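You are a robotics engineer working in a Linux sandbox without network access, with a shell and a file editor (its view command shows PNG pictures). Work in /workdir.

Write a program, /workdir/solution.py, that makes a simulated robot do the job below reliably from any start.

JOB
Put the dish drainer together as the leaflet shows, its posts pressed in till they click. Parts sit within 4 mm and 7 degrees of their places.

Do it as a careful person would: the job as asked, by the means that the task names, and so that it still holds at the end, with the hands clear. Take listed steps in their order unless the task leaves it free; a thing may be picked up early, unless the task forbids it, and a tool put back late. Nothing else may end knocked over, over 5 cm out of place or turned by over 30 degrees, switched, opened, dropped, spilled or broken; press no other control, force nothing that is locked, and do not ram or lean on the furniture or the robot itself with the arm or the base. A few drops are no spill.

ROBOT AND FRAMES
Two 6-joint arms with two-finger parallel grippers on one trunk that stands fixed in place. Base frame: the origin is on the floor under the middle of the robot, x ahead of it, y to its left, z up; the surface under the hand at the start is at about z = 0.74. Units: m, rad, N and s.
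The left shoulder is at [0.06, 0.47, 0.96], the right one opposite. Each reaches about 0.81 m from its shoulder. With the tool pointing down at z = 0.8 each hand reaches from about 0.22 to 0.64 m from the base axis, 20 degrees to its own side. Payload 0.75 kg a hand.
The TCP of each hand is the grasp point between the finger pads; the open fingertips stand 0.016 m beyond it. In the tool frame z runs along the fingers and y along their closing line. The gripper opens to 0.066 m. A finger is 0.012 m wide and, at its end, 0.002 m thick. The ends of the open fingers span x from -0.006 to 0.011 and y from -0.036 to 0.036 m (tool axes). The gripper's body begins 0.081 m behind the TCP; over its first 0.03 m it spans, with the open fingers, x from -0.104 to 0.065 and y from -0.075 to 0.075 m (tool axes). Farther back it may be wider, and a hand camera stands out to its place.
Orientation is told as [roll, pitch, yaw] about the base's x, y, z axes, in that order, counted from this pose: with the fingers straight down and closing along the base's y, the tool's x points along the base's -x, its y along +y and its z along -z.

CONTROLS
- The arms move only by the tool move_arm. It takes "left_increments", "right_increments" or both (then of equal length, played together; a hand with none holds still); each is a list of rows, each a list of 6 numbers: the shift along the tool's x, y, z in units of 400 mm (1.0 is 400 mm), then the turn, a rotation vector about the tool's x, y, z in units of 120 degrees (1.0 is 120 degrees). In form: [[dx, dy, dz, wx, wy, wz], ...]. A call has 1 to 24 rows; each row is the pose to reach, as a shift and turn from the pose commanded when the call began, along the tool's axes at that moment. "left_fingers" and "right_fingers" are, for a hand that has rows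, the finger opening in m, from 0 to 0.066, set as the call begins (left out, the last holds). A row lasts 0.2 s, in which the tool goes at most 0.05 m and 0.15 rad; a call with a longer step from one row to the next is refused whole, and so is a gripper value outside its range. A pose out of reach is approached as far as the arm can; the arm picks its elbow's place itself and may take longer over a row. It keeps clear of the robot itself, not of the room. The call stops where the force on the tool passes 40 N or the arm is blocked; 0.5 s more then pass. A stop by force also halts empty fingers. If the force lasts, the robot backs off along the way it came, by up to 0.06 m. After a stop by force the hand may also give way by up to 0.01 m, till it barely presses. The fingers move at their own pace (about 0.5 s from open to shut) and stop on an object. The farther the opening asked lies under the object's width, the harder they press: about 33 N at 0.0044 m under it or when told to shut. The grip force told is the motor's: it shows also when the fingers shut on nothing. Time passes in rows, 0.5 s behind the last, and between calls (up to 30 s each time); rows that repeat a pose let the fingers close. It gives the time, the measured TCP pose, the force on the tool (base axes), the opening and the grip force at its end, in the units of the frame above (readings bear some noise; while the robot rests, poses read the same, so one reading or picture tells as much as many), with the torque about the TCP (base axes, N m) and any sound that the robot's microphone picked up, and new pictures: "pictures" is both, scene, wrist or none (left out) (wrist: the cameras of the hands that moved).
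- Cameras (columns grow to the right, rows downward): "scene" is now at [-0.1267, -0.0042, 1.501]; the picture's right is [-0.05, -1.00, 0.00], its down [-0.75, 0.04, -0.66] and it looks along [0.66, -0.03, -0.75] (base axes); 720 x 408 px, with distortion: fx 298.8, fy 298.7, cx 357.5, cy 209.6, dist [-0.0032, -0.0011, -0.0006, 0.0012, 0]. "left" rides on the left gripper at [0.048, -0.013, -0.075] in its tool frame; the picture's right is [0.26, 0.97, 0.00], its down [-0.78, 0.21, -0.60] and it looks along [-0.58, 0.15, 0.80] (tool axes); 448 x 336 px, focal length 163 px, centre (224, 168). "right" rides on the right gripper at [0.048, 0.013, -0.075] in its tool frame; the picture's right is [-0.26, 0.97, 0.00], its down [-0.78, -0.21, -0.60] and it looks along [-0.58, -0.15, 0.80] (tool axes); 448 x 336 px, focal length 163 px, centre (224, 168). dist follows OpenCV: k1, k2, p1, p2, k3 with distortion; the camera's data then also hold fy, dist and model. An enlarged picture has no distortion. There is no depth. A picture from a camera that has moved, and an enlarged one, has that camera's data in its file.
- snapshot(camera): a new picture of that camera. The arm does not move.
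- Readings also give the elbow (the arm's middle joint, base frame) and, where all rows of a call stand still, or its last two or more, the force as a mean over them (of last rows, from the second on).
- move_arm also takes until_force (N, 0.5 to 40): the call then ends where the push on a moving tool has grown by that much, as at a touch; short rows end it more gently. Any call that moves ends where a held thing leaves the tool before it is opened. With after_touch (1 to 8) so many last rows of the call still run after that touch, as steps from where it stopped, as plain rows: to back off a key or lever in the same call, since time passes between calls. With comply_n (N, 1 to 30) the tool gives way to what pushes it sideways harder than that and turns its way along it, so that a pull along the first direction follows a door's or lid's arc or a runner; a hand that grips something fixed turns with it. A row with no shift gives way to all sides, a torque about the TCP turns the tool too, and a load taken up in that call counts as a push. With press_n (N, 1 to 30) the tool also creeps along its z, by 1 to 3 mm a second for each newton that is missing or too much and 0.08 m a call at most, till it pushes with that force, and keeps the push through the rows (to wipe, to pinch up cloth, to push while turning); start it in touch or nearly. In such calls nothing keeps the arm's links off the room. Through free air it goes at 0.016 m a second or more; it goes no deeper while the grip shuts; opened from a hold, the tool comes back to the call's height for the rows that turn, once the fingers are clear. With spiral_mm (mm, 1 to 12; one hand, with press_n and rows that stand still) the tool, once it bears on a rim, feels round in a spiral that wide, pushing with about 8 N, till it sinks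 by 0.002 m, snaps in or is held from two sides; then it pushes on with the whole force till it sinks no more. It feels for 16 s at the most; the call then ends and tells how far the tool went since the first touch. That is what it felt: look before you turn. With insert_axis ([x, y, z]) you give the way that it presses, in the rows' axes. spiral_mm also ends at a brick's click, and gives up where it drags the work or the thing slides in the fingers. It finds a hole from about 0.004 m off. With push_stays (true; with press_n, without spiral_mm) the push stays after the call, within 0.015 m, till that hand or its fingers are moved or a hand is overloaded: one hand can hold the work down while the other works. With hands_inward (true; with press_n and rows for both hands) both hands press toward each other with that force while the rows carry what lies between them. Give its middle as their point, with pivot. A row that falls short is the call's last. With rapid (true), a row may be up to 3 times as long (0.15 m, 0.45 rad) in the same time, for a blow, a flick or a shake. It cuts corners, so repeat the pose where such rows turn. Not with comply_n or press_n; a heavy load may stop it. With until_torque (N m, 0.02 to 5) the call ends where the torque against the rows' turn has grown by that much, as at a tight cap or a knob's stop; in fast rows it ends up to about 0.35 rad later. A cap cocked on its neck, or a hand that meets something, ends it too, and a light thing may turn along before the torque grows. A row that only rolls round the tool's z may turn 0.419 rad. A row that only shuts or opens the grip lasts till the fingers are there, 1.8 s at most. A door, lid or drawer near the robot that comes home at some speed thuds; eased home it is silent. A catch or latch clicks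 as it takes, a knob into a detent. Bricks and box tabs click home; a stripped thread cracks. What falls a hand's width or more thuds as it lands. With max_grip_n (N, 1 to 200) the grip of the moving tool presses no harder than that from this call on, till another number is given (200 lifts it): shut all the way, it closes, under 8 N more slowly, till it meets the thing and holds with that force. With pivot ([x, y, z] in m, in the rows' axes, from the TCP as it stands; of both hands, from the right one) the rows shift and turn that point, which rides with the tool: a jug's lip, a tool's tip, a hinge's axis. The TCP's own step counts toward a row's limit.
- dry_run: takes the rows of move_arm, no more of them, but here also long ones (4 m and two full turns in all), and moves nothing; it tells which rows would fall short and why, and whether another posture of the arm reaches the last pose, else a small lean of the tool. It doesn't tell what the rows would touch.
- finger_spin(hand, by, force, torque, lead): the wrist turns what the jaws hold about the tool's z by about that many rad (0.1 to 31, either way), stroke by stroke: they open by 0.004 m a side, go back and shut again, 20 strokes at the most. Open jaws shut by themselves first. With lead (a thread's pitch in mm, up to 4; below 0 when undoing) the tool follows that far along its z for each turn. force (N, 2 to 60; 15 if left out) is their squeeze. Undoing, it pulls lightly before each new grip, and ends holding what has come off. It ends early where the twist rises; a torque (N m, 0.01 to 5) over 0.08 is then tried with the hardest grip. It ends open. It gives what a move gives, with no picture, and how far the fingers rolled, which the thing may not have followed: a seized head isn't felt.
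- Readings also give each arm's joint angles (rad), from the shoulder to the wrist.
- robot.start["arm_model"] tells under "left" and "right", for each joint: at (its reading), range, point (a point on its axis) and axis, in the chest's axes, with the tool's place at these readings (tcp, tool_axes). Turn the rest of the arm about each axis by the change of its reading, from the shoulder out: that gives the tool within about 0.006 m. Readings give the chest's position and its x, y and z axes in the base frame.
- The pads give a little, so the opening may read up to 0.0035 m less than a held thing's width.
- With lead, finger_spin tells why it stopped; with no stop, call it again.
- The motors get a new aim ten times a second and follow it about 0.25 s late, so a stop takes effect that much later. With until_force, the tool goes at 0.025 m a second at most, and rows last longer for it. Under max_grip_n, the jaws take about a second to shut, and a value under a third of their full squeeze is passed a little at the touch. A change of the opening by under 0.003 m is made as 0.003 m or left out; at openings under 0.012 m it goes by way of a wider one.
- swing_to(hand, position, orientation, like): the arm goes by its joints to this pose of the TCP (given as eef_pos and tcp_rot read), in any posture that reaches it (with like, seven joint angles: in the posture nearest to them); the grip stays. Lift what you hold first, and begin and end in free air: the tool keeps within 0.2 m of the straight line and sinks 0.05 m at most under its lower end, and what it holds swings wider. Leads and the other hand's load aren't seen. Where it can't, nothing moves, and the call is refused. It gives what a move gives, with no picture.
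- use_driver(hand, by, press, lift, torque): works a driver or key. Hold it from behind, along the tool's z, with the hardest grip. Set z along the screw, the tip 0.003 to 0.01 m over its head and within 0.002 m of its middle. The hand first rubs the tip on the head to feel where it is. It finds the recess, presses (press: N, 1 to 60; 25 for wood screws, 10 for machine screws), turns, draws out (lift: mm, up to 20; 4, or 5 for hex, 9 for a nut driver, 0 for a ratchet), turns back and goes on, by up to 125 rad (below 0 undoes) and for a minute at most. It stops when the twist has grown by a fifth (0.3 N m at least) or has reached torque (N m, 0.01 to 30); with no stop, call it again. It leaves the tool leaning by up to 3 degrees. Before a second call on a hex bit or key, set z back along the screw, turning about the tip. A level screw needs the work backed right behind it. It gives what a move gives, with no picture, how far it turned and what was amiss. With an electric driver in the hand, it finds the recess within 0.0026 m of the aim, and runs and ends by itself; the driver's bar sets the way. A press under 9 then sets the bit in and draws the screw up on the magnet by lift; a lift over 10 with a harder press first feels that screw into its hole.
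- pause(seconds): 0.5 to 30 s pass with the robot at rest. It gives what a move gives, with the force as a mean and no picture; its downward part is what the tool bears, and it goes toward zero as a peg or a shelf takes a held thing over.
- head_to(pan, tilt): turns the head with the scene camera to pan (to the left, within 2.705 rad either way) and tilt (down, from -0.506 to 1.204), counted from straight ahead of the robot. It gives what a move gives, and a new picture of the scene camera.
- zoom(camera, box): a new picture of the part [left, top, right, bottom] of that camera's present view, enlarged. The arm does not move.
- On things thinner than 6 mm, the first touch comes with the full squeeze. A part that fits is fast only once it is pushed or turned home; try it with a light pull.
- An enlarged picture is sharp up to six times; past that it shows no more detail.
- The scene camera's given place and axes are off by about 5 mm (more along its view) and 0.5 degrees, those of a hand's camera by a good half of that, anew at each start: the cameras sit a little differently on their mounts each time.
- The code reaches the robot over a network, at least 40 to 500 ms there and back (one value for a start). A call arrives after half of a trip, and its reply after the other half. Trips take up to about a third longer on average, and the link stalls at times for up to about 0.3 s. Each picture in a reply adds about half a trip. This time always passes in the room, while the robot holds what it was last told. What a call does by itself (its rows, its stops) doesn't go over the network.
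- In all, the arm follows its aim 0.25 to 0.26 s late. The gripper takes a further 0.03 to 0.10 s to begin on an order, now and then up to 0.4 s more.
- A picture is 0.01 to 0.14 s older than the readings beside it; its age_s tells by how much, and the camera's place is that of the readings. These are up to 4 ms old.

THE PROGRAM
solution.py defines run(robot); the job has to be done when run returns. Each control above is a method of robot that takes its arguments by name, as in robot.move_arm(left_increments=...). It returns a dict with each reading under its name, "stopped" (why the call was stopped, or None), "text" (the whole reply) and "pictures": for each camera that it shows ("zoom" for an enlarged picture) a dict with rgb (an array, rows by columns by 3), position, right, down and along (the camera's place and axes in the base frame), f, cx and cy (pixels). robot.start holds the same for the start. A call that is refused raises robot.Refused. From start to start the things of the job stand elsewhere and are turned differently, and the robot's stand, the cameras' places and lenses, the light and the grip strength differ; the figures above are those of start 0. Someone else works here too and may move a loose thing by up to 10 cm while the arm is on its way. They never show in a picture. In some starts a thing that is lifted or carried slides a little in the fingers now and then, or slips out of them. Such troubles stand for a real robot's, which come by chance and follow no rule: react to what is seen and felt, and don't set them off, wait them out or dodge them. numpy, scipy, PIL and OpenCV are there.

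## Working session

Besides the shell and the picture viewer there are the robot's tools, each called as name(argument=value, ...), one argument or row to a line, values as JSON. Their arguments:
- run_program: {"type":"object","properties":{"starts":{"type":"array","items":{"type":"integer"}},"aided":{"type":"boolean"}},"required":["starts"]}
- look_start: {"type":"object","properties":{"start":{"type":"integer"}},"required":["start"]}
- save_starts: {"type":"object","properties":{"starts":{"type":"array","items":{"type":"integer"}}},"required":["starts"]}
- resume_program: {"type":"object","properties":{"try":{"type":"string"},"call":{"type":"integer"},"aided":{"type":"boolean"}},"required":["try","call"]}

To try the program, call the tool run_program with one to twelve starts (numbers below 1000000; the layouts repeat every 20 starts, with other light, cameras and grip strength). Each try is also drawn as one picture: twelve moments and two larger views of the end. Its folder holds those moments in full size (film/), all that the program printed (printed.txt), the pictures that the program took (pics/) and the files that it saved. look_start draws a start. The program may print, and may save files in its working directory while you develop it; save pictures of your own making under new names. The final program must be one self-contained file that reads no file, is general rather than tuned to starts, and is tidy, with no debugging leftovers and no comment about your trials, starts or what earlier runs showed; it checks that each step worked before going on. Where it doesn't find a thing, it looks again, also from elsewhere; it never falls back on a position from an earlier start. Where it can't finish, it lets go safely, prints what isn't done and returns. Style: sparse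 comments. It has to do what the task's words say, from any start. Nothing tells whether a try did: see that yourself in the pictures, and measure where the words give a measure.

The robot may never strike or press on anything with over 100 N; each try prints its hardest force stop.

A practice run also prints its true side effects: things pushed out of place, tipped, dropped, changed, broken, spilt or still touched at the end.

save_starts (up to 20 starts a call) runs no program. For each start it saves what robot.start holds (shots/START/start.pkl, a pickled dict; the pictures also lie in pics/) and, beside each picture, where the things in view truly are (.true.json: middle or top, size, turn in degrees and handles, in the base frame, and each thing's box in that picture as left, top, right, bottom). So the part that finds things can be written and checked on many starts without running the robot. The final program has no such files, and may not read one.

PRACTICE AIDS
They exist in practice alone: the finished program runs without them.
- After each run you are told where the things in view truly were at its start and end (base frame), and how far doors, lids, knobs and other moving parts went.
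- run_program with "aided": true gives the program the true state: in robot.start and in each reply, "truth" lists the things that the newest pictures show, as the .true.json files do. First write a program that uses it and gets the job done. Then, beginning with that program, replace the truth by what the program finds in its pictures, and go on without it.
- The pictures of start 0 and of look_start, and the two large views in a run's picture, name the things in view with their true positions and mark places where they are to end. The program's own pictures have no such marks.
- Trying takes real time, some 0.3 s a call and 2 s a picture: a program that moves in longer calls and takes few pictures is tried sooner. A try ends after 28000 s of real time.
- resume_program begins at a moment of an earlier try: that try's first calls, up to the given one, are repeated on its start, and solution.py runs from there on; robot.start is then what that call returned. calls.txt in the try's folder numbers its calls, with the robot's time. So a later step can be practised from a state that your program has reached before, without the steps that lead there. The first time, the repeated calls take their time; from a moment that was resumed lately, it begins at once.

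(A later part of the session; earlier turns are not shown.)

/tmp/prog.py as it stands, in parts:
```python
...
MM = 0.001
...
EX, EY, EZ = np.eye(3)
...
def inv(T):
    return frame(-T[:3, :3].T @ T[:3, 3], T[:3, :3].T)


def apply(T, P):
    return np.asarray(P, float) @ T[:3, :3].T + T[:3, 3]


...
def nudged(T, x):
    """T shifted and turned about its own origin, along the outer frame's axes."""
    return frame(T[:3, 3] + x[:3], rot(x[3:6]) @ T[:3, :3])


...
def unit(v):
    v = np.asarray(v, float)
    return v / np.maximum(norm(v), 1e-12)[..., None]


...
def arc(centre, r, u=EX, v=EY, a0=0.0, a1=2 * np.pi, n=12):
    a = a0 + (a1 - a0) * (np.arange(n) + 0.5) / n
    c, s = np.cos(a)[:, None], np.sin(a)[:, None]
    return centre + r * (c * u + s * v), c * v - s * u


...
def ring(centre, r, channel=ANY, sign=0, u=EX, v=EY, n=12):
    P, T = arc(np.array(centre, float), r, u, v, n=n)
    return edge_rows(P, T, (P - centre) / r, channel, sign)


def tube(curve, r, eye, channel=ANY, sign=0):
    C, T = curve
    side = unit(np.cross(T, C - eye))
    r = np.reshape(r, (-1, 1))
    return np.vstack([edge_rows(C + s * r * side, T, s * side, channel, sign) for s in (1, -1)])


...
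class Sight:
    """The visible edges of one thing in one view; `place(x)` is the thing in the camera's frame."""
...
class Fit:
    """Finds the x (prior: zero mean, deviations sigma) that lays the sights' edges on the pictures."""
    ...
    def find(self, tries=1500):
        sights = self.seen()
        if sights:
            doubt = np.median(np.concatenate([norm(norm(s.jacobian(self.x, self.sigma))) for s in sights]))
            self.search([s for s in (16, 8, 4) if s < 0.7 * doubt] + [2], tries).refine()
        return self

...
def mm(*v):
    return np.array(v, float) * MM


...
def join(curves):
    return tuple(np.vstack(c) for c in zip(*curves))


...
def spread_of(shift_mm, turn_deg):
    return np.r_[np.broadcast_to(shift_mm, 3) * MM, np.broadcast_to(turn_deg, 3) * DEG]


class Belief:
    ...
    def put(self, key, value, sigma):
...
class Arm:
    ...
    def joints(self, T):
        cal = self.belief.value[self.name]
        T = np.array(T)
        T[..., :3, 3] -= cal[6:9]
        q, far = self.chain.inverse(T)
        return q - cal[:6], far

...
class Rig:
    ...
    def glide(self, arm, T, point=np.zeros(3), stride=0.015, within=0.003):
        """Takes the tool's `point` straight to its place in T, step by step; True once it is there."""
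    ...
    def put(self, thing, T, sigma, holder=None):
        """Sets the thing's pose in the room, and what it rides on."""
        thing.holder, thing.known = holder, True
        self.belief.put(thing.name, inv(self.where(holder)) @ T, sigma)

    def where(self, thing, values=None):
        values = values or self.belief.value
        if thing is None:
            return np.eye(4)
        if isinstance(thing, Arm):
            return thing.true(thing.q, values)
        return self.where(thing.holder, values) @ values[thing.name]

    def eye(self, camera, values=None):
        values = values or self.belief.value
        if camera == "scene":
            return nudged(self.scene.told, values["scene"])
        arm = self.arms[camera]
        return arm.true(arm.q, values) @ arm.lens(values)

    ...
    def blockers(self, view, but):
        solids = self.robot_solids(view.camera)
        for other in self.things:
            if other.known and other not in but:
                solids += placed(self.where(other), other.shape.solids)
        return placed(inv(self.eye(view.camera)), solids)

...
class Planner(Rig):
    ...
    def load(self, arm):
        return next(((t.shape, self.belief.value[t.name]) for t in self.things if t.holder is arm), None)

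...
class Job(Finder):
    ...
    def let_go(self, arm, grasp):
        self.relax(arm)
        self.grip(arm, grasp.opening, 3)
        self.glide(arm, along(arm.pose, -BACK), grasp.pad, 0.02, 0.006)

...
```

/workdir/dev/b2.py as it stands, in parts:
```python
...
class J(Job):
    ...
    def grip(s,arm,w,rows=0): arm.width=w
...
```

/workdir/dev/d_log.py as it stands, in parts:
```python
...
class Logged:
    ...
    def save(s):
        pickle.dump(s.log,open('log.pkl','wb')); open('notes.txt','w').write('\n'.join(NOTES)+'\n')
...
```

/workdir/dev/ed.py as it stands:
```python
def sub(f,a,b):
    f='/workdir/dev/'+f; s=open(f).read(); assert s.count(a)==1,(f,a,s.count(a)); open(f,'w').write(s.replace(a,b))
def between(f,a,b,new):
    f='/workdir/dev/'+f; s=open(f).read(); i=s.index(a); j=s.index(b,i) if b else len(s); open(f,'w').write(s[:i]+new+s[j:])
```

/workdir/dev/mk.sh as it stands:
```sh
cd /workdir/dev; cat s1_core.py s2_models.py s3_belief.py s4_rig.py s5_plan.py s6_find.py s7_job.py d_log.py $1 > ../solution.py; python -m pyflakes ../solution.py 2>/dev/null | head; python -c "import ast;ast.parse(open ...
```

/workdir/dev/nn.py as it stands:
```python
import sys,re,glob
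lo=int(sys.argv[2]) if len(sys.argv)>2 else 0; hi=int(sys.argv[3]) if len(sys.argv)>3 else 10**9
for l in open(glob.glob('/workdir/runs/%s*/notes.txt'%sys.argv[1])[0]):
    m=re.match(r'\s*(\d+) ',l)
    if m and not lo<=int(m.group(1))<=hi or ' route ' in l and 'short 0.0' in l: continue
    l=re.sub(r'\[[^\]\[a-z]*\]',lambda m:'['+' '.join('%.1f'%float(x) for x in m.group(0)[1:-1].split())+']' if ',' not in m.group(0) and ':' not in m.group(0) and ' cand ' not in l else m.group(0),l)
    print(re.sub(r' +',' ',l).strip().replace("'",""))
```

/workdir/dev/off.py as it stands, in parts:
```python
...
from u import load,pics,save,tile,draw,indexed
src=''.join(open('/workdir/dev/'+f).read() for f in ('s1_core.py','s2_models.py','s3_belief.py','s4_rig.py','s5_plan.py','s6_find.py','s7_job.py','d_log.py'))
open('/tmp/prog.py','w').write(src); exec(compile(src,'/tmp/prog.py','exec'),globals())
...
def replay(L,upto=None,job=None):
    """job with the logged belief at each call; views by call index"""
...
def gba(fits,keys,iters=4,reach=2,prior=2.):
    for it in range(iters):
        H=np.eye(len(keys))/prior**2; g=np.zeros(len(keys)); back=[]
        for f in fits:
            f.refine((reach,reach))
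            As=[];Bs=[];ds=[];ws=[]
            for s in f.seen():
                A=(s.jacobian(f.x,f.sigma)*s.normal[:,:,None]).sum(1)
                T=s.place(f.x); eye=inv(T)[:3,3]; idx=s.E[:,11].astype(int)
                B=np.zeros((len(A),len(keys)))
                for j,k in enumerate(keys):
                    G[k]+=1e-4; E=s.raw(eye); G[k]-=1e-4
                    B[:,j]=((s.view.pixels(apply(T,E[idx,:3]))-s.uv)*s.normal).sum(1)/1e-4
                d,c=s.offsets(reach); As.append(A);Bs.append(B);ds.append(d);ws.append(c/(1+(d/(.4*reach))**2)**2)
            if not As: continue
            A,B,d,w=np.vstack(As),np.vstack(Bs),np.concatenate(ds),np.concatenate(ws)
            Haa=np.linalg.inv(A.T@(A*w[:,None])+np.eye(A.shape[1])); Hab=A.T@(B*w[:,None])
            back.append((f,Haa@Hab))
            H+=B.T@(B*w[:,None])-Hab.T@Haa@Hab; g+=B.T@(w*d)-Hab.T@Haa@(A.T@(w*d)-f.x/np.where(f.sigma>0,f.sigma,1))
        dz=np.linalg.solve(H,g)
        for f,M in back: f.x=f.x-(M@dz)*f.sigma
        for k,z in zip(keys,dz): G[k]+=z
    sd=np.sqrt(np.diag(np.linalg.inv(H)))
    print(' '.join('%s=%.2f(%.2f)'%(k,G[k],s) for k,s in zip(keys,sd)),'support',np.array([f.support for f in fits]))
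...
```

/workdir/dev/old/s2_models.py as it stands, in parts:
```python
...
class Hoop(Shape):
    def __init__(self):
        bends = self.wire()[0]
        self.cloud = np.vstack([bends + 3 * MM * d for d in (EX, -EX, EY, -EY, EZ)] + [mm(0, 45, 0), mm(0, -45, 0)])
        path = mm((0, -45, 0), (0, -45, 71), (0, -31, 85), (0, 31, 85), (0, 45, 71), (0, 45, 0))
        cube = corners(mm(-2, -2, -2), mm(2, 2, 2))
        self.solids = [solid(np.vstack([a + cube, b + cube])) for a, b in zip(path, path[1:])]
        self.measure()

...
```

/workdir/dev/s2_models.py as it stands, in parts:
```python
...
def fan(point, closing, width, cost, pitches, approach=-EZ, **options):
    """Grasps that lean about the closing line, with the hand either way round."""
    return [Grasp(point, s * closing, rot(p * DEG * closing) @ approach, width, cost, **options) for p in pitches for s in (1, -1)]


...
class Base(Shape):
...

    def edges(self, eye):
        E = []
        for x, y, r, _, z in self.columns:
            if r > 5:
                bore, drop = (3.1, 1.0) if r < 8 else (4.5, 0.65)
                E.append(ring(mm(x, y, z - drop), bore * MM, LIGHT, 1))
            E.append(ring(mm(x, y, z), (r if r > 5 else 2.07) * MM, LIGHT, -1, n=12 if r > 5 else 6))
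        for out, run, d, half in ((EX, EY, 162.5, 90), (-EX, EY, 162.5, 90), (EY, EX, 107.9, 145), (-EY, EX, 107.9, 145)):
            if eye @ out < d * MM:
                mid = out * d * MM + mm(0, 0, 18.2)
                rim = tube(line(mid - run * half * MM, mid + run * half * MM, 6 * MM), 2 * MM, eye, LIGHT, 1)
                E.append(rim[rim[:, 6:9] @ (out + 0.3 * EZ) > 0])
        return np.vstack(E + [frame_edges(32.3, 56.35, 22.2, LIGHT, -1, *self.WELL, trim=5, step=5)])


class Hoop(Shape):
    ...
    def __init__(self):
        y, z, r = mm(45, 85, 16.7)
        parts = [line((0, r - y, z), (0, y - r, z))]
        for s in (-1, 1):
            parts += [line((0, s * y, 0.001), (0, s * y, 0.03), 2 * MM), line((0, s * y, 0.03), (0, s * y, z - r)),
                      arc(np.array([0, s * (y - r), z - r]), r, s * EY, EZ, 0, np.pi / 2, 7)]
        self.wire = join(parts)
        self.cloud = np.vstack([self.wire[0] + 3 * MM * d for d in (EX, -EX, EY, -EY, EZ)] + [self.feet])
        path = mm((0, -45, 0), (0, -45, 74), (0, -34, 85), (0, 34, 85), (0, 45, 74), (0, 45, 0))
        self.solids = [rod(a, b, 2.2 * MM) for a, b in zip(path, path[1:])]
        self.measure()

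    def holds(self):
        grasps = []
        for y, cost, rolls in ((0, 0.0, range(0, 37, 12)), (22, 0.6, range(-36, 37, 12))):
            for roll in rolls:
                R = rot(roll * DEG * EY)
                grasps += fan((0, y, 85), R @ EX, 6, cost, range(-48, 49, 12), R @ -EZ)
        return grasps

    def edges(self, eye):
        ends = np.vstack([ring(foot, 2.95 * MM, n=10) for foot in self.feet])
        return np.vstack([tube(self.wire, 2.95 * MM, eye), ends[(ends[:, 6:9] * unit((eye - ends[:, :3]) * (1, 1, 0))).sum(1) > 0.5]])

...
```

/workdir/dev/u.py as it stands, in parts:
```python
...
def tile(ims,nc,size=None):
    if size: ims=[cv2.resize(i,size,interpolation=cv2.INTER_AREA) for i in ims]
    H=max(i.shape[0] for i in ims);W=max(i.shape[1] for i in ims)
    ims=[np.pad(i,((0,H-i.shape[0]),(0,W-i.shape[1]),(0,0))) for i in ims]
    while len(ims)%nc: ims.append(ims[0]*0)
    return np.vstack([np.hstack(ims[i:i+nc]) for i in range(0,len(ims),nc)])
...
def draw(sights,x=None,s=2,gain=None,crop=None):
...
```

resume_program(
  try="016_start14",
  call=32,
)

```text
start 14: the program ran to its end; ended at 449 s after 189 calls; force stops 0; side effects: drainer hoop was dropped, not set down; drainer hoop was dropped, not set down; drainer hoop was dropped, not set down; drainer hoop was dropped, not set down; picture: runs/019_start14/film.png
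truly, at the start (base frame, m): drainer base middle [0.43, 0.015, 0.753], turned -90.0 degrees; plate hoop middle [0.393, 0.427, 0.794], turned -97.0 degrees; plate hoop middle [0.389, 0.391, 0.794], turned -97.0 degrees; plate hoop middle [0.384, 0.355, 0.794], turned -97.0 degrees; plate hoop middle [0.38, 0.319, 0.794], turned -97.0 degrees; plate hoop middle [0.376, 0.284, 0.794], turned -97.0 degrees; plate hoop middle [0.371, 0.248, 0.794], turned -97.0 degrees; teal cutlery cup middle [0.324, -0.407, 0.79], turned -102.0 degrees; cup divider middle [0.399, -0.217, 0.8], turned -89.0 degrees; cup divider middle [0.347, -0.218, 0.8], turned -89.0 degrees; yellow sponge dish middle [0.43, -0.308, 0.763], turned 8.0 degrees; teal glass post middle [0.504, -0.218, 0.807], turned -89.0 degrees; teal glass post middle [0.505, -0.274, 0.807], turned -89.0 degrees; teal glass post middle [0.506, -0.33, 0.807], turned -89.0 degrees; teal glass post middle [0.507, -0.386, 0.807], turned -89.0 degrees; hoop board middle [0.382, 0.337, 0.758], turned -97.0 degrees
truly, at the end (base frame, m): drainer base middle [0.43, 0.015, 0.753], turned -90.0 degrees; plate hoop middle [0.256, 0.416, 0.75], turned -26.0 degrees; plate hoop middle [0.237, 0.505, 0.749], turned -157.0 degrees; plate hoop middle [0.264, 0.537, 0.749], turned -111.0 degrees; plate hoop middle [0.265, 0.561, 0.746], turned 178.0 degrees; plate hoop middle [0.307, 0.504, 0.75], turned 68.0 degrees; plate hoop middle [0.288, 0.489, 0.748], turned 100.0 degrees; teal cutlery cup middle [0.324, -0.407, 0.79], turned -102.0 degrees; cup divider middle [0.399, -0.217, 0.8], turned -89.0 degrees; cup divider middle [0.347, -0.218, 0.8], turned -89.0 degrees; yellow sponge dish middle [0.43, -0.308, 0.763],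 turned 8.0 degrees; teal glass post middle [0.504, -0.218, 0.807], turned -89.0 degrees; teal glass post middle [0.505, -0.274, 0.807], turned -89.0 degrees; teal glass post middle [0.506, -0.33, 0.807], turned -89.0 degrees; teal glass post middle [0.507, -0.386, 0.807], turned -89.0 degrees; post board middle [0.421, -0.305, 0.754], turned -89.0 degrees
  61 corner41 t1 w5.1 f24 roll -0.1 pitch 1.4 yaw 1.3 | t11 w5.1 f24 roll -0.2 pitch 1.3 yaw 1.4 | t22 w5.1 f24 roll -0.1 pitch 1.0 yaw 1.4 | t32 w5.1 f24 roll -0.3 pitch 0.9 yaw 1.5
  92 corner44 t1 w5.1 f24 roll -0.5 pitch 1.1 yaw 0.3 | t12 w5.1 f24 roll -0.7 pitch 0.7 yaw 0.2 | t22 w5.1 f24 roll -0.3 pitch 0.6 yaw 0.1 | t32 w5.1 f24 roll -0.0 pitch 0.4 yaw 0.0
 124 corner45deg t1 w5.1 f24 roll 0.6 pitch 31.1 yaw -0.2 | t11 w5.1 f24 roll 0.4 pitch 31.0 yaw -0.3 | t22 w5.1 f24 roll 0.4 pitch 31.0 yaw -0.2 | t32 w5.1 f24 roll 0.2 pitch 31.5 yaw -0.3
 156 roll24 t1 w3.0 f24 roll 25.8 pitch 1.3 yaw 0.1 | t12 w3.0 f24 roll 25.7 pitch 1.3 yaw 0.1 | t22 w3.0 f24 roll 25.5 pitch 1.4 yaw 0.0 | t33 w3.0 f24 roll 25.1 pitch 1.3 yaw 0.0
 187 soft t1 w2.7 f8 roll 0.5 pitch 1.8 yaw -0.0 | t12 w2.7 f8 roll 0.4 pitch 1.8 yaw 0.1 | t22 w2.7 f8 roll 0.7 pitch 1.7 yaw -0.0 | t32 w2.7 f8 roll 0.1 pitch 2.1 yaw 0.0
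 219 deep t1 w1.6 f24 roll -0.5 pitch 0.4 yaw 0.2 | t12 w1.6 f24 roll -0.5 pitch 0.4 yaw 0.2 | t22 w1.6 f24 roll -0.4 pitch 0.4 yaw 0.2 | t32 w1.6 f24 roll 0.4 pitch -0.3 yaw 0.1
 221 cpu 13 calls 190
```

```bash
cd /workdir/dev; cat > h1.py <<'EOF'
from off import *
G=dict(y=45.,z=85.,r=20.,w=2.95,z0=0.,ry=0.)
def edges(eye):
    y,z,r,z0=mm(G['y'],G['z'],G['r'],G['z0']); 
    def ln(a,b,n): a=np.array(a);b=np.array(b); return a+np.outer((np.arange(n)+.5)/n,b-a),np.tile(unit(b-a),(n,1))
    parts=[ln((0,r-y,z),(0,y-r,z),16)]
    for s in (-1,1): parts+=[ln((0,s*y,z0+.001),(0,s*y,z-r),25),arc(np.array([0,s*(y-r),z-r]),r,s*EY,EZ,0,np.pi/2,12)]
    ends=np.vstack([ring(np.array([0,s*y,z0]),G['w']*MM,n=16) for s in (1,-1)])
    E=np.vstack([tube(join(parts),G['w']*MM,eye),ends]); keep=np.r_[np.ones(len(E)-32,bool),(ends[:,6:9]*unit((eye-ends[:,:3])*(1,1,0))).sum(1)>.6]
    return E,keep
import off; off.G=G
fits=[]
for run,ids in (('016',((52,1),(63,1),(69,1),(84,1),(90,1),(105,1),(136,2))),):
    L=load(run)
    for i,h in ids:
        g,V=replay(L,i); j=next(k for k in range(i+1,len(L)) if L[k][0]!='zoom'); g.belief.value.update(L[j][3][0])
        t=g.hoops[h-1]; S=[]
        for k,c in enumerate((i-1,i)):
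            v=V[c]; v.pose=g.eye(v.camera)
            raw=lambda eye: np.c_[edges(eye)[0],np.arange(len(edges(eye)[0]))]
            s=Sight(v,lambda eye,raw=raw: raw(eye)[edges(eye)[1]],lambda x,v=v,T=g.where(t),k=k: inv(nudged(v.pose,x[6:]*k))@nudged(T,x[:6]),g.blockers(v,[t])); s.raw=raw; S.append(s)
        f=Fit(S,np.r_[spread_of(2.5,1),spread_of(.4,.02)]).find(3000); fits.append(f)
print([round(f.support,2) for f in fits])
for k in range(3): gba(fits,['y','z','r','w'],3,reach=4 if k==0 else 2,prior=3)
print(np.array([f.x[:3]/MM for f in fits]))
save('v',tile([draw(f.sights[1],f.x,2) for f in fits[:4]],2))
EOF
sed -i 's/G\[k\]+=1e-4; E=s.raw(eye); G\[k\]-=1e-4/G[k]+=1e-3; E=s.raw(eye); G[k]-=1e-3/; s/-s.uv)\*s.normal).sum(1)\/1e-4/-s.uv)*s.normal).sum(1)\/1e-3/' off.py; python h1.py
```

```text
[np.float64(0.78), np.float64(0.78), np.float64(0.77), np.float64(0.73), np.float64(0.73), np.float64(0.81), np.float64(0.68)]
y=45.04(0.04) z=85.41(0.23) r=21.22(0.17) w=2.86(0.02) support [0.72 0.7  0.68 0.71 0.67 0.72 0.68]
y=45.08(0.04) z=85.41(0.27) r=22.19(0.18) w=2.94(0.02) support [0.82 0.82 0.79 0.76 0.74 0.8  0.74]
y=45.08(0.04) z=85.35(0.26) r=22.47(0.17) w=2.97(0.02) support [0.82 0.81 0.79 0.75 0.72 0.79 0.73]
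[[-0.1   0.15  1.21]
 [-0.17 -0.    0.33]
 [-0.01  0.75  1.18]
 [ 0.07  0.18 -0.06]
 [-0.2   0.22 -0.86]
 [-0.11  0.08 -0.45]
 [-0.73 -1.01 -0.32]]
```

View /workdir/pics/v.png

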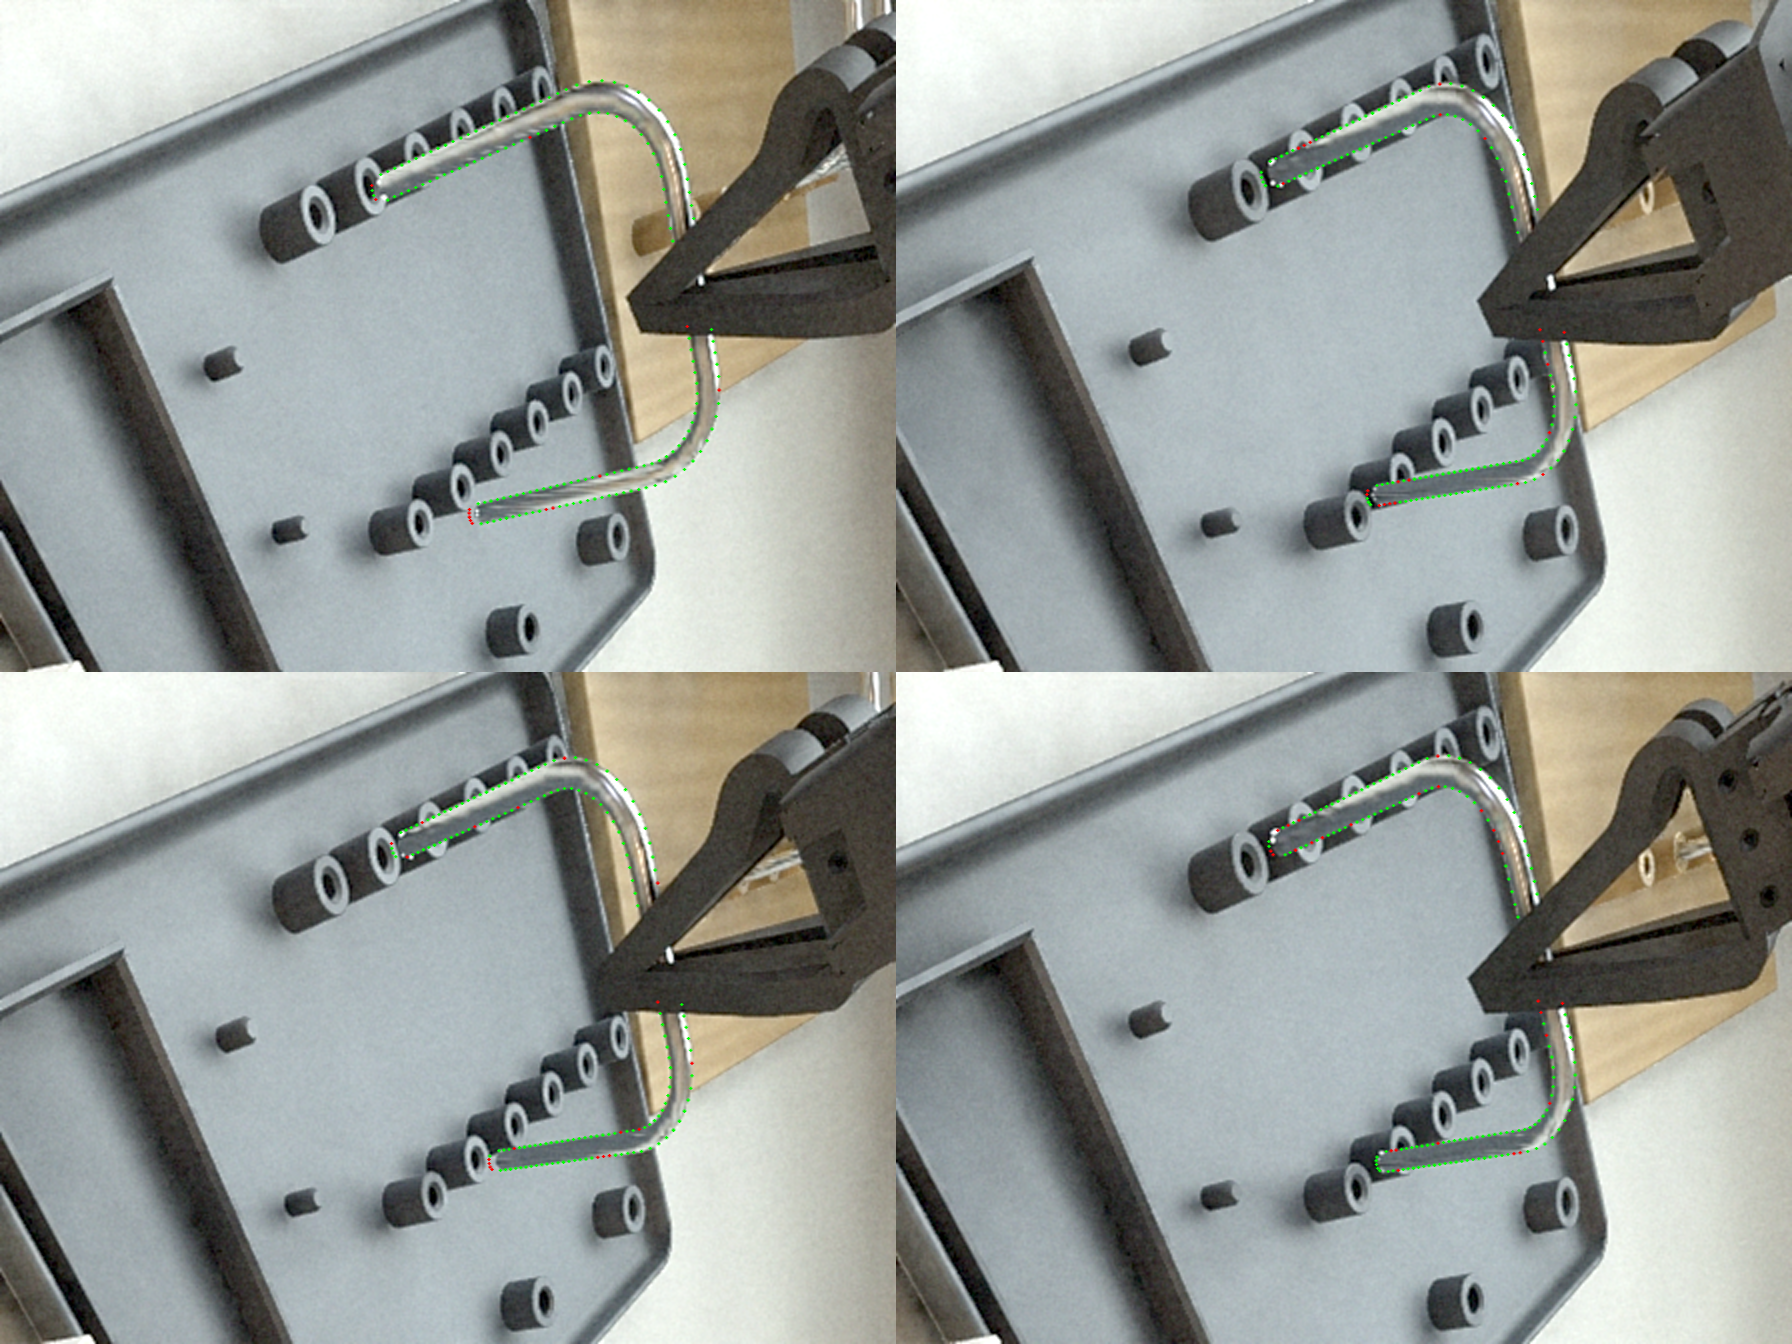

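```bash
cd /workdir/dev; python - <<'EOF'
from ed import *
sub('s2_models.py','mm(45, 85, 16.7)','mm(45, 85, 22.5)')
sub('s2_models.py','ring(foot, 2.95 * MM, n=10)','ring(foot + 0.8 * MM * EZ, 2.95 * MM, n=10)')
sub('s2_models.py','(0, -45, 74), (0, -34, 85), (0, 34, 85), (0, 45, 74)','(0, -45, 71), (0, -31, 85), (0, 31, 85), (0, 45, 71)')
between('s2_models.py','''        grasps = []
        for y, cost, rolls''','''    def edges(self, eye):
        ends''','''        # A pinch on the straight bar lets the hoop swing; the bend does not.
        return fan((0, 40.5, 76.5), EX, 6, 0.0, range(-60, 61, 10))

''')
EOF
cat b2.py
```

```text
# offline planner check from true layouts
from off import *
import json
import off
def setup(n):
    st=pickle.load(open(f'/workdir/shots/{n}/start.pkl','rb')); j=Job(Fake(st))
    tr={}
    for f in glob.glob(f'/workdir/shots/{n}/pics/*.true.json'):
        d=json.load(open(f)); d=d if isinstance(d,list) else d.get('things',d.get('truth'))
        for t in d: tr[(t['name'],tuple(t['centre']))]=t
    N=lambda s:[t for t in tr.values() if s in t['name']]
    z=np.zeros(6)
    j.put(j.base,tp(N('drainer')[0]),z); j.put(j.cup,tp(N('cutlery')[0]),z); j.put(j.dish,tp(N('sponge')[0]),z)
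    h=N('plate hoop'); c=np.mean([t['centre'] for t in h],0); j.put(j.hoop_board,flat(c[0],c[1],.74,h[0]['yaw']*DEG),z)
    d=N('divider'); c=np.mean([t['centre'] for t in d],0); j.put(j.post_board,flat(c[0],c[1],.74,d[0]['yaw']*DEG)@frame(mm(88,47,0)),z)
    for t in j.things: t.known=True
    for a in j.arms.values(): a.q=a.joints(frame(np.array(j.PARK)*(1,a.out,1),DOWN))[0]
    far = max(apply(j.where(j.base), j.base.shape.hull)[:, 0]) + 0.015; y = j.where(j.base)[1, 3]
    j.keep_out = [solid([(far + d + 0.42 * z, y + s, TABLE + z) for d in (0, 0.3) for s in (-0.2, 0.35) for z in (0, 0.28)])]
    return j
out=[]
def lean(g): return np.arccos(-g.pose[2,2])/DEG
class J(Job):
    def survey(s): pass
    def calibrate(s,a): a.calibrated=True
    def follow(s,arm,path,**k):
        arm.q=path[-1]
        if k.get('width') is not None: arm.width=k['width']
    def take_hold(s,arm,part,f,k):
        g=part.shape.grasps[f]; hold=part.shape.turns[k]@g.pose; T=s.where(part)@hold
        s.travel(arm,along(T,-BACK),g.opening); arm.q=arm.joints(T)[0]; arm.width=g.width
        giver=part.holder; s.put(part,s.where(part),np.zeros(6),arm); part.grasp=g
        out.append(('>' if isinstance(giver,Arm) else ' '+part.name[0]+':')+arm.name[0].upper()+'%.0f'%lean(g)+('w' if g.width<.004 and part in(s.cup,s.dish) else ''))
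        if isinstance(giver,Arm): s.let_go(giver,part.given)
        return True
    def grip(s,arm,w,rows=0): arm.width=w
    def insert(s,part,seat,turn):
        arm=part.holder; tool=lambda h:s.seat_pose(seat)@frame(h*EZ)@turn@inv(s.belief.value[part.name])
        s.travel(arm,tool(seat.depth+.018)); arm.q=arm.joints(tool(0))[0]
        s.put(part,s.where(part),np.zeros(6),seat.host); part.seat=seat; s.let_go(arm,part.grasp)
def quiet(*a): NOTES.append(' '.join(map(str,a)))
off.note=quiet
if __name__=='__main__':
  for n in map(int,sys.argv[1:]):
    j=setup(n); j.__class__=J; out.clear(); t=time.time()
    try: j.assemble()
    except Trouble as e: out.append(' !!'+str(e))
    print(n,''.join(out),'%.0fs'%(time.time()-t),flush=True)
  if len(sys.argv)==2: print('\n'.join(NOTES))
```

```bash
cd /workdir/dev; python - <<'EOF'
from ed import *
sub('b2.py',"giver=part.holder; s.put(part,s.where(part),np.zeros(6),arm); part.grasp=g","giver=part.holder; s.put(part,s.where(part),np.zeros(6),arm); given,part.grasp=part.grasp,g")
sub('b2.py',"s.let_go(giver,part.given)","s.let_go(giver,given)")
sub('b2.py',"    def grip(s,","    def glide(s,arm,T,*a): arm.q=arm.joints(T)[0]; return True\n    def grip(s,")
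sub('b2.py',"    far = max(","    j.arms['left'].wall=max(.595,apply(j.where(j.hoop_board),j.hoop_board.shape.hull)[:,1].max()+.07)\n    for a in j.arms.values(): a.calibrated=True\n    far = max(")
EOF
export OMP_NUM_THREADS=1 OPENBLAS_NUM_THREADS=1; (python b2.py 0 1 2 3 4 5 6 7 8 9 > /tmp/a.txt 2>&1 &  python b2.py 10 11 12 13 14 15 16 17 18 19 > /tmp/b.txt 2>&1; wait); cat /tmp/a.txt /tmp/b.txt
```

```text
0  h:L10 h:L30 h:L10 h:L10 h:L10 h:L10 s:R12w c:R12 d:R20 d:R10 p:R40 !!no hand can bring the post 2 to its place 3s
1  h:L10 h:L30 h:L30 h:L30 h:L10 h:L10 s:R0w c:R0 d:R0 d:R0 p:R20 p:R40 p:R10 p:R70>L40 6s
2  h:L10 h:L30 h:L30 h:L10 h:L10 h:L10 s:R0w c:R0 d:R0 d:R0 p:R30 p:R20 p:R50 p:R0 5s
3  h:L10 h:L30 h:L30 h:L10 h:L10 h:L10 s:R0w c:R0 d:R0 d:R0 p:R10 p:R30 p:R0 p:R40 5s
4  h:L10 h:L30 h:L30 h:L30 h:L30 h:L10 s:R0w c:R0 d:R10 d:R0 p:R30 !!no hand can bring the post 2 to its place 4s
5  h:L10 h:L10 h:L10 h:L10 h:L10 h:L30 s:R12w c:R12 d:R20 d:R10 p:R30 p:R40 !!no hand can bring the post 3 to its place 4s
6  h:L10 h:L30 h:L30 h:L10 h:L10 h:L10 s:R0w c:R0 d:R0 d:R0 p:R30 p:R10 p:R50 p:R0 5s
7  h:L30 h:L10 h:L10 h:L10 h:L10 h:L10 !!no hand can bring the sponge dish to its place 2s
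8  h:L10 h:L30 h:L30 h:L10 h:L10 h:L10 s:R0w c:R0 d:R0 d:R0 p:R20 p:R40 p:R10 p:R70>L40 6s
9  h:L30 h:L30 h:L30 h:L30 h:L30 h:L10 s:R24w c:R24 d:R30 d:L50 p:R40 p:R20 p:R10 p:R0 4s
10  h:L30 h:L30 h:L30 h:L10 h:L10 h:L10 s:R12w c:R0 d:R20 d:R10 p:R40 !!no hand can bring the post 2 to its place 3s
11  h:L10 h:L30 h:L30 h:L30 h:L30 h:L10 s:R0w c:R0 d:R0 d:R0 p:R10 p:R30 p:R0 p:R50 7s
12  h:L10 h:L30 h:L30 h:L30 h:L30 h:L10 s:R0w c:R0 d:R0 d:R0 p:R20 p:R40 p:R10 p:R70>L40 6s
13  h:L10 h:L30 h:L30 h:L30 h:L10 h:L10 s:R0w c:R0 d:R0 d:R0 p:R20 p:R40 p:R10 p:R70>L40 6s
14  h:L10 h:L30 h:L30 h:L10 h:L10 h:L10 s:R12w c:R0 d:R0 d:R0 p:R20 p:R40 p:R10 p:R70>L40 6s
15  h:L10 h:L30 h:L30 h:L30 h:L30 h:L10 s:R0w c:R0 d:R10 d:R0 p:R30 !!no hand can bring the post 2 to its place 5s
16  h:L10 h:L10 h:L10 h:L10 h:L10 h:L10 s:R12w c:R0 d:R10 d:R0 p:R20 p:R30 p:R70>L40 p:R70>L40 7s
17  h:L10 h:L30 h:L10 h:L10 h:L10 h:L10 s:R0w c:R0 d:R0 d:R0 p:R20 p:R40 p:R10 p:R70>L40 6s
18  h:L10 h:L30 h:L30 h:L30 h:L10 h:L10 s:R12w c:R0 d:R0 d:R0 p:R10 p:R30 p:R70>L40 p:R0 6s
19  h:L10 h:L30 h:L30 h:L10 h:L10 h:L10 s:R0w c:R0 d:R10 d:R0 p:R30 !!no hand can bring the post 2 to its place 4s
```

```bash
cd /workdir/dev; sh mk.sh
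```

```text
(no output)
```

run_program(
  starts=[14],
)

```text
start 14: the program ran to its end; ended at 323 s after 199 calls; force stops 0; side effects: drainer hoop is still touched; picture: runs/020_start14/film.png
truly, at the start (base frame, m): drainer base middle [0.43, 0.015, 0.753], turned -90.0 degrees; plate hoop middle [0.393, 0.427, 0.794], turned -97.0 degrees; plate hoop middle [0.389, 0.391, 0.794], turned -97.0 degrees; plate hoop middle [0.384, 0.355, 0.794], turned -97.0 degrees; plate hoop middle [0.38, 0.319, 0.794], turned -97.0 degrees; plate hoop middle [0.376, 0.284, 0.794], turned -97.0 degrees; plate hoop middle [0.371, 0.248, 0.794], turned -97.0 degrees; teal cutlery cup middle [0.324, -0.407, 0.79], turned -102.0 degrees; cup divider middle [0.399, -0.217, 0.8], turned -89.0 degrees; cup divider middle [0.347, -0.218, 0.8], turned -89.0 degrees; yellow sponge dish middle [0.43, -0.308, 0.763], turned 8.0 degrees; teal glass post middle [0.504, -0.218, 0.807], turned -89.0 degrees; teal glass post middle [0.505, -0.274, 0.807], turned -89.0 degrees; teal glass post middle [0.506, -0.33, 0.807], turned -89.0 degrees; teal glass post middle [0.507, -0.386, 0.807], turned -89.0 degrees; hoop board middle [0.382, 0.337, 0.758], turned -97.0 degrees
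truly, at the end (base frame, m): drainer base middle [0.43, 0.015, 0.753], turned -90.0 degrees; plate hoop middle [0.416, 0.031, 0.894], turned 91.0 degrees; plate hoop middle [0.416, 0.067, 0.888], turned 91.0 degrees; plate hoop middle [0.414, 0.101, 0.883], turned 91.0 degrees; plate hoop middle [0.398, 0.064, 0.792], turned 90.0 degrees; plate hoop middle [0.398, 0.038, 0.792], turned 90.0 degrees; plate hoop middle [0.398, 0.008, 0.792], turned 90.0 degrees; teal cutlery cup middle [0.324, -0.407, 0.79], turned -102.0 degrees; cup divider middle [0.399, -0.217, 0.8], turned -89.0 degrees; cup divider middle [0.347, -0.218, 0.8], turned -89.0 degrees; yellow sponge dish middle [0.43, -0.308, 0.763], turned 8.0 degrees; teal glass post middle [0.504, -0.218, 0.807], turned -89.0 degrees; teal glass post middle [0.505, -0.274, 0.807], turned -89.0 degrees; teal glass post middle [0.506, -0.33, 0.807], turned -89.0 degrees; teal glass post middle [0.507, -0.386, 0.807], turned -89.0 degrees; hoop board middle [0.415, 0.113, 0.843], turned 91.0 degrees
  81 PLACED hoop 1 0 [ 2.4  -0.42  0.92]
 127 PLACED hoop 2 0 [ 1.63 -0.89  0.29]
 179 PLACED hoop 3 0 [ 2.45 -0.41  2.09]
 199 ERROR lution.py", line 1839, in run | File "solution.py", line 1819, in main | File "solution.py", line 1788, in assemble | File "solution.py", line 1767, in deliver | File "solution.py", line 1699, in insert | File "solution.py", line 1634, in look_at_seat | <run_path>.Trouble: the base has been moved | 
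 199 cpu 34 calls 200
```

```bash
cd /workdir; python dev/nn.py 020 32 | grep -v "see base" | cut -c1-110 | awk '{ if ($2=="feed") print $1,$2,$4,$6,$7,$8,$14; else print }' | tail -75; python - <<'EOF'
import pickle
L=pickle.load(open('/workdir/runs/020_start14/log.pkl','rb'))
for i in range(184,197):
    r=L[i][2]
    if L[i][0]=='move_arm': print(i,r['left_eef_pos'],r['left_ft_force'],r['left_grip_width'])
EOF
```

```text
59 feed 3.1 0.9 [-0.1 0.8] 0.7]
60 feed 1.0 0.6 [0.2 0.5] 0.6]
61 feed -0.3 0.5 [0.2 0.4] 0.9]
62 feed -1.5 1.4 [0.1 1.2] 1.0]
63 feed -2.4 1.1 [-0.6 0.8] 1.5]
64 feed -5.5 2.2 [0.4 -2.1] -0.1]
67 see hoop 1 [left, scene, right] 0 s0.86 n209 x1.9
67 standing [0.5 12.7 1.3]
68 sink h 12.4 [-0.6 0.0] [1.0 0.9 0.2] [-1.6 1.5 0.8]
69 sink h 3.4 [-1.0 -0.8] [0.6 0.8 0.1] [-1.2 2.7 1.1]
70 sink h 1.4 [-0.3 -0.5] [0.3 0.4 0.1] [-2.8 5.4 0.2]
71 sink h -0.2 [-0.3 -0.7] [0.2 0.4 0.1] [-2.3 5.1 1.6]
72 sink h -0.5 [-0.6 0.9] [0.2 0.2 0.1] [-2.9 5.6 2.4]
73 sink h -0.5 [-0.7 1.1] [0.2 0.2 0.1] [-1.4 2.8 4.7]
74 sink h -0.5 [-0.8 1.2] [0.3 0.2 0.0] [-1.1 2.3 5.6]
81 see hoop 1 [left, scene] 0 s0.68 n108 x0.6
81 PLACED hoop 1 0 [2.4 -0.4 0.9]
81 FETCH hoop 2 left [0.74 inf] lean 30 [0.0 39.9 81.5]
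84 see hoop board [scene] 0 s0.74 n320 x0.7
84 see hoop 2 [left, scene] 0 s0.82 n227 x1.2
91 grip 4.6 [0.2 -0.2 -0.6] [-0.3 0.1 0.1]
102 see hoop 2 [left, scene, right] 0 s0.81 n209 x1.8
102 standing [3.5 37.8 1.8]
104 feed 7.4 1.9 [0.8 -1.6] 1.1]
105 feed 4.0 1.2 [0.9 0.1] 0.8]
106 feed 3.0 0.9 [0.7 0.1] 1.2]
107 feed 1.0 0.7 [0.0 -0.5] 1.1]
108 feed -0.5 1.3 [-0.1 -1.2] 0.9]
109 feed -1.3 1.4 [0.1 -1.4] 1.1]
110 feed -1.6 0.3 [-0.1 -0.2] 1.1]
111 feed -3.7 0.8 [-0.6 0.1] 1.4]
112 feed -5.5 0.5 [-0.4 0.0] 1.3]
115 see hoop 2 [left, scene, right] 0 s0.85 n184 x0.9
115 standing [0.5 12.8 0.1]
116 sink h 12.2 [-0.6 -0.1] [-0.1 -0.1 0.3] [-0.3 0.9 0.7]
117 sink h 5.3 [-0.6 0.0] [-0.1 -0.1 0.1] [-0.1 -0.4 1.1]
118 sink h 1.5 [-0.7 0.2] [-0.1 -0.1 0.2] [0.3 -0.3 1.1]
119 sink h -0.5 [-1.3 0.2] [-0.0 -0.0 0.2] [-0.5 -1.4 3.2]
120 sink h -0.4 [-1.6 0.7] [0.0 0.1 0.3] [0.0 -1.8 7.1]
127 see hoop 2 [left, scene] 0 s0.78 n123 x0.9
127 PLACED hoop 2 0 [1.6 -0.9 0.3]
127 FETCH hoop 3 left [0.94 inf] lean 30 [0.0 39.9 81.5]
132 see hoop board [scene] 0 s0.75 n328 x0.7
132 see hoop 3 [left, scene] 0 s0.82 n226 x1.2
139 grip 4.6 [-0.2 1.3 -1.2] [-0.2 0.2 0.4]
150 see hoop 3 [left, scene, right] 0 s0.75 n204 x1.8
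150 standing [2.6 38.9 2.7]
152 feed 9.0 0.5 [0.0 0.3] 0.8]
153 feed 7.1 1.0 [0.6 -0.4] 1.1]
154 feed 4.9 1.0 [0.9 0.0] 1.3]
155 feed 4.1 1.3 [0.8 0.8] 1.0]
156 feed 2.5 0.7 [0.4 0.5] 0.8]
157 feed 1.3 0.9 [0.4 0.6] 1.0]
158 feed 0.8 1.1 [0.4 0.9] 1.0]
159 feed -0.9 1.2 [0.1 1.1] 1.7]
160 feed -3.4 0.7 [-0.1 -0.5] 1.1]
161 feed -3.8 0.9 [-0.6 -0.6] 1.5]
162 feed -6.6 1.7 [0.3 -1.4] 0.5]
165 see hoop 3 [left, scene, right] 0 s0.81 n174 x1.6
165 standing [0.9 12.4 0.7]
166 sink h 12.0 [-1.0 -0.8] [0.2 0.7 -0.1] [0.1 -0.9 0.7]
167 sink h 6.4 [-1.2 -1.2] [0.1 0.7 -0.3] [-0.3 0.3 1.4]
168 sink h 1.8 [-0.1 -0.8] [0.1 0.3 0.1] [-0.7 1.5 0.9]
169 sink h -0.6 [-0.5 -0.2] [-0.1 0.1 0.1] [-1.9 4.0 2.4]
170 sink h -0.7 [-0.7 -0.0] [-0.1 0.1 0.1] [-1.7 2.5 3.4]
171 sink h -0.7 [-1.4 0.2] [0.1 0.2 -0.1] [-0.8 1.9 4.6]
172 sink h -0.8 [-1.9 1.1] [0.2 0.3 -0.0] [-1.6 2.3 7.1]
179 see hoop 3 [left, scene] 0 s0.69 n108 x1.4
179 PLACED hoop 3 0 [2.5 -0.4 2.1]
179 FETCH hoop 4 left [0.16 inf] lean 10 [0.0 44.1 79.9]
182 see hoop board [scene] 0 s0.74 n338 x1.8
182 see hoop 4 [left, scene] 0 s0.66 n217 x0.9
189 grip 4.6 [-0.8 0.2 -0.1] [-0.2 0.1 0.0]
199 ERROR lution.py", line 1839, in run | File "solution.py", line 1819, in main | File "solution.py", line 17
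199 cpu 34 calls 200
184 [0.432, 0.3522, 0.8638] [1.2, 0.5, 1.2] 0.0216
185 [0.4318, 0.3522, 0.8533] [1.5, -0.1, 2.3] 0.0216
186 [0.431, 0.3522, 0.8454] [0.9, -0.4, 1.9] 0.0216
187 [0.4299, 0.3522, 0.8376] [0.6, -0.4, 1.8] 0.0216
188 [0.4284, 0.3518, 0.8284] [0.8, 0.6, 1.3] 0.0216
189 [0.4282, 0.3517, 0.8278] [2.3, -0.3, 9.3] 0.0046
190 [0.4281, 0.3514, 0.8278] [1.7, 0.4, 7.0] 0.0046
191 [0.4258, 0.3512, 0.8369] [1.5, 0.3, -3.3] 0.0046
192 [0.4229, 0.3524, 0.8426] [0.1, 0.0, -8.6] 0.0046
193 [0.4257, 0.3518, 0.8557] [0.4, 0.3, -7.5] 0.0046
194 [0.4281, 0.3516, 0.8645] [-0.4, 1.2, -7.6] 0.0046
195 [0.4014, 0.193, 0.9019] [-3.3, 1.9, -4.3] 0.0046
196 [0.3774, 0.1051, 0.895] [3.7, 12.4, 31.1] 0.0043
```

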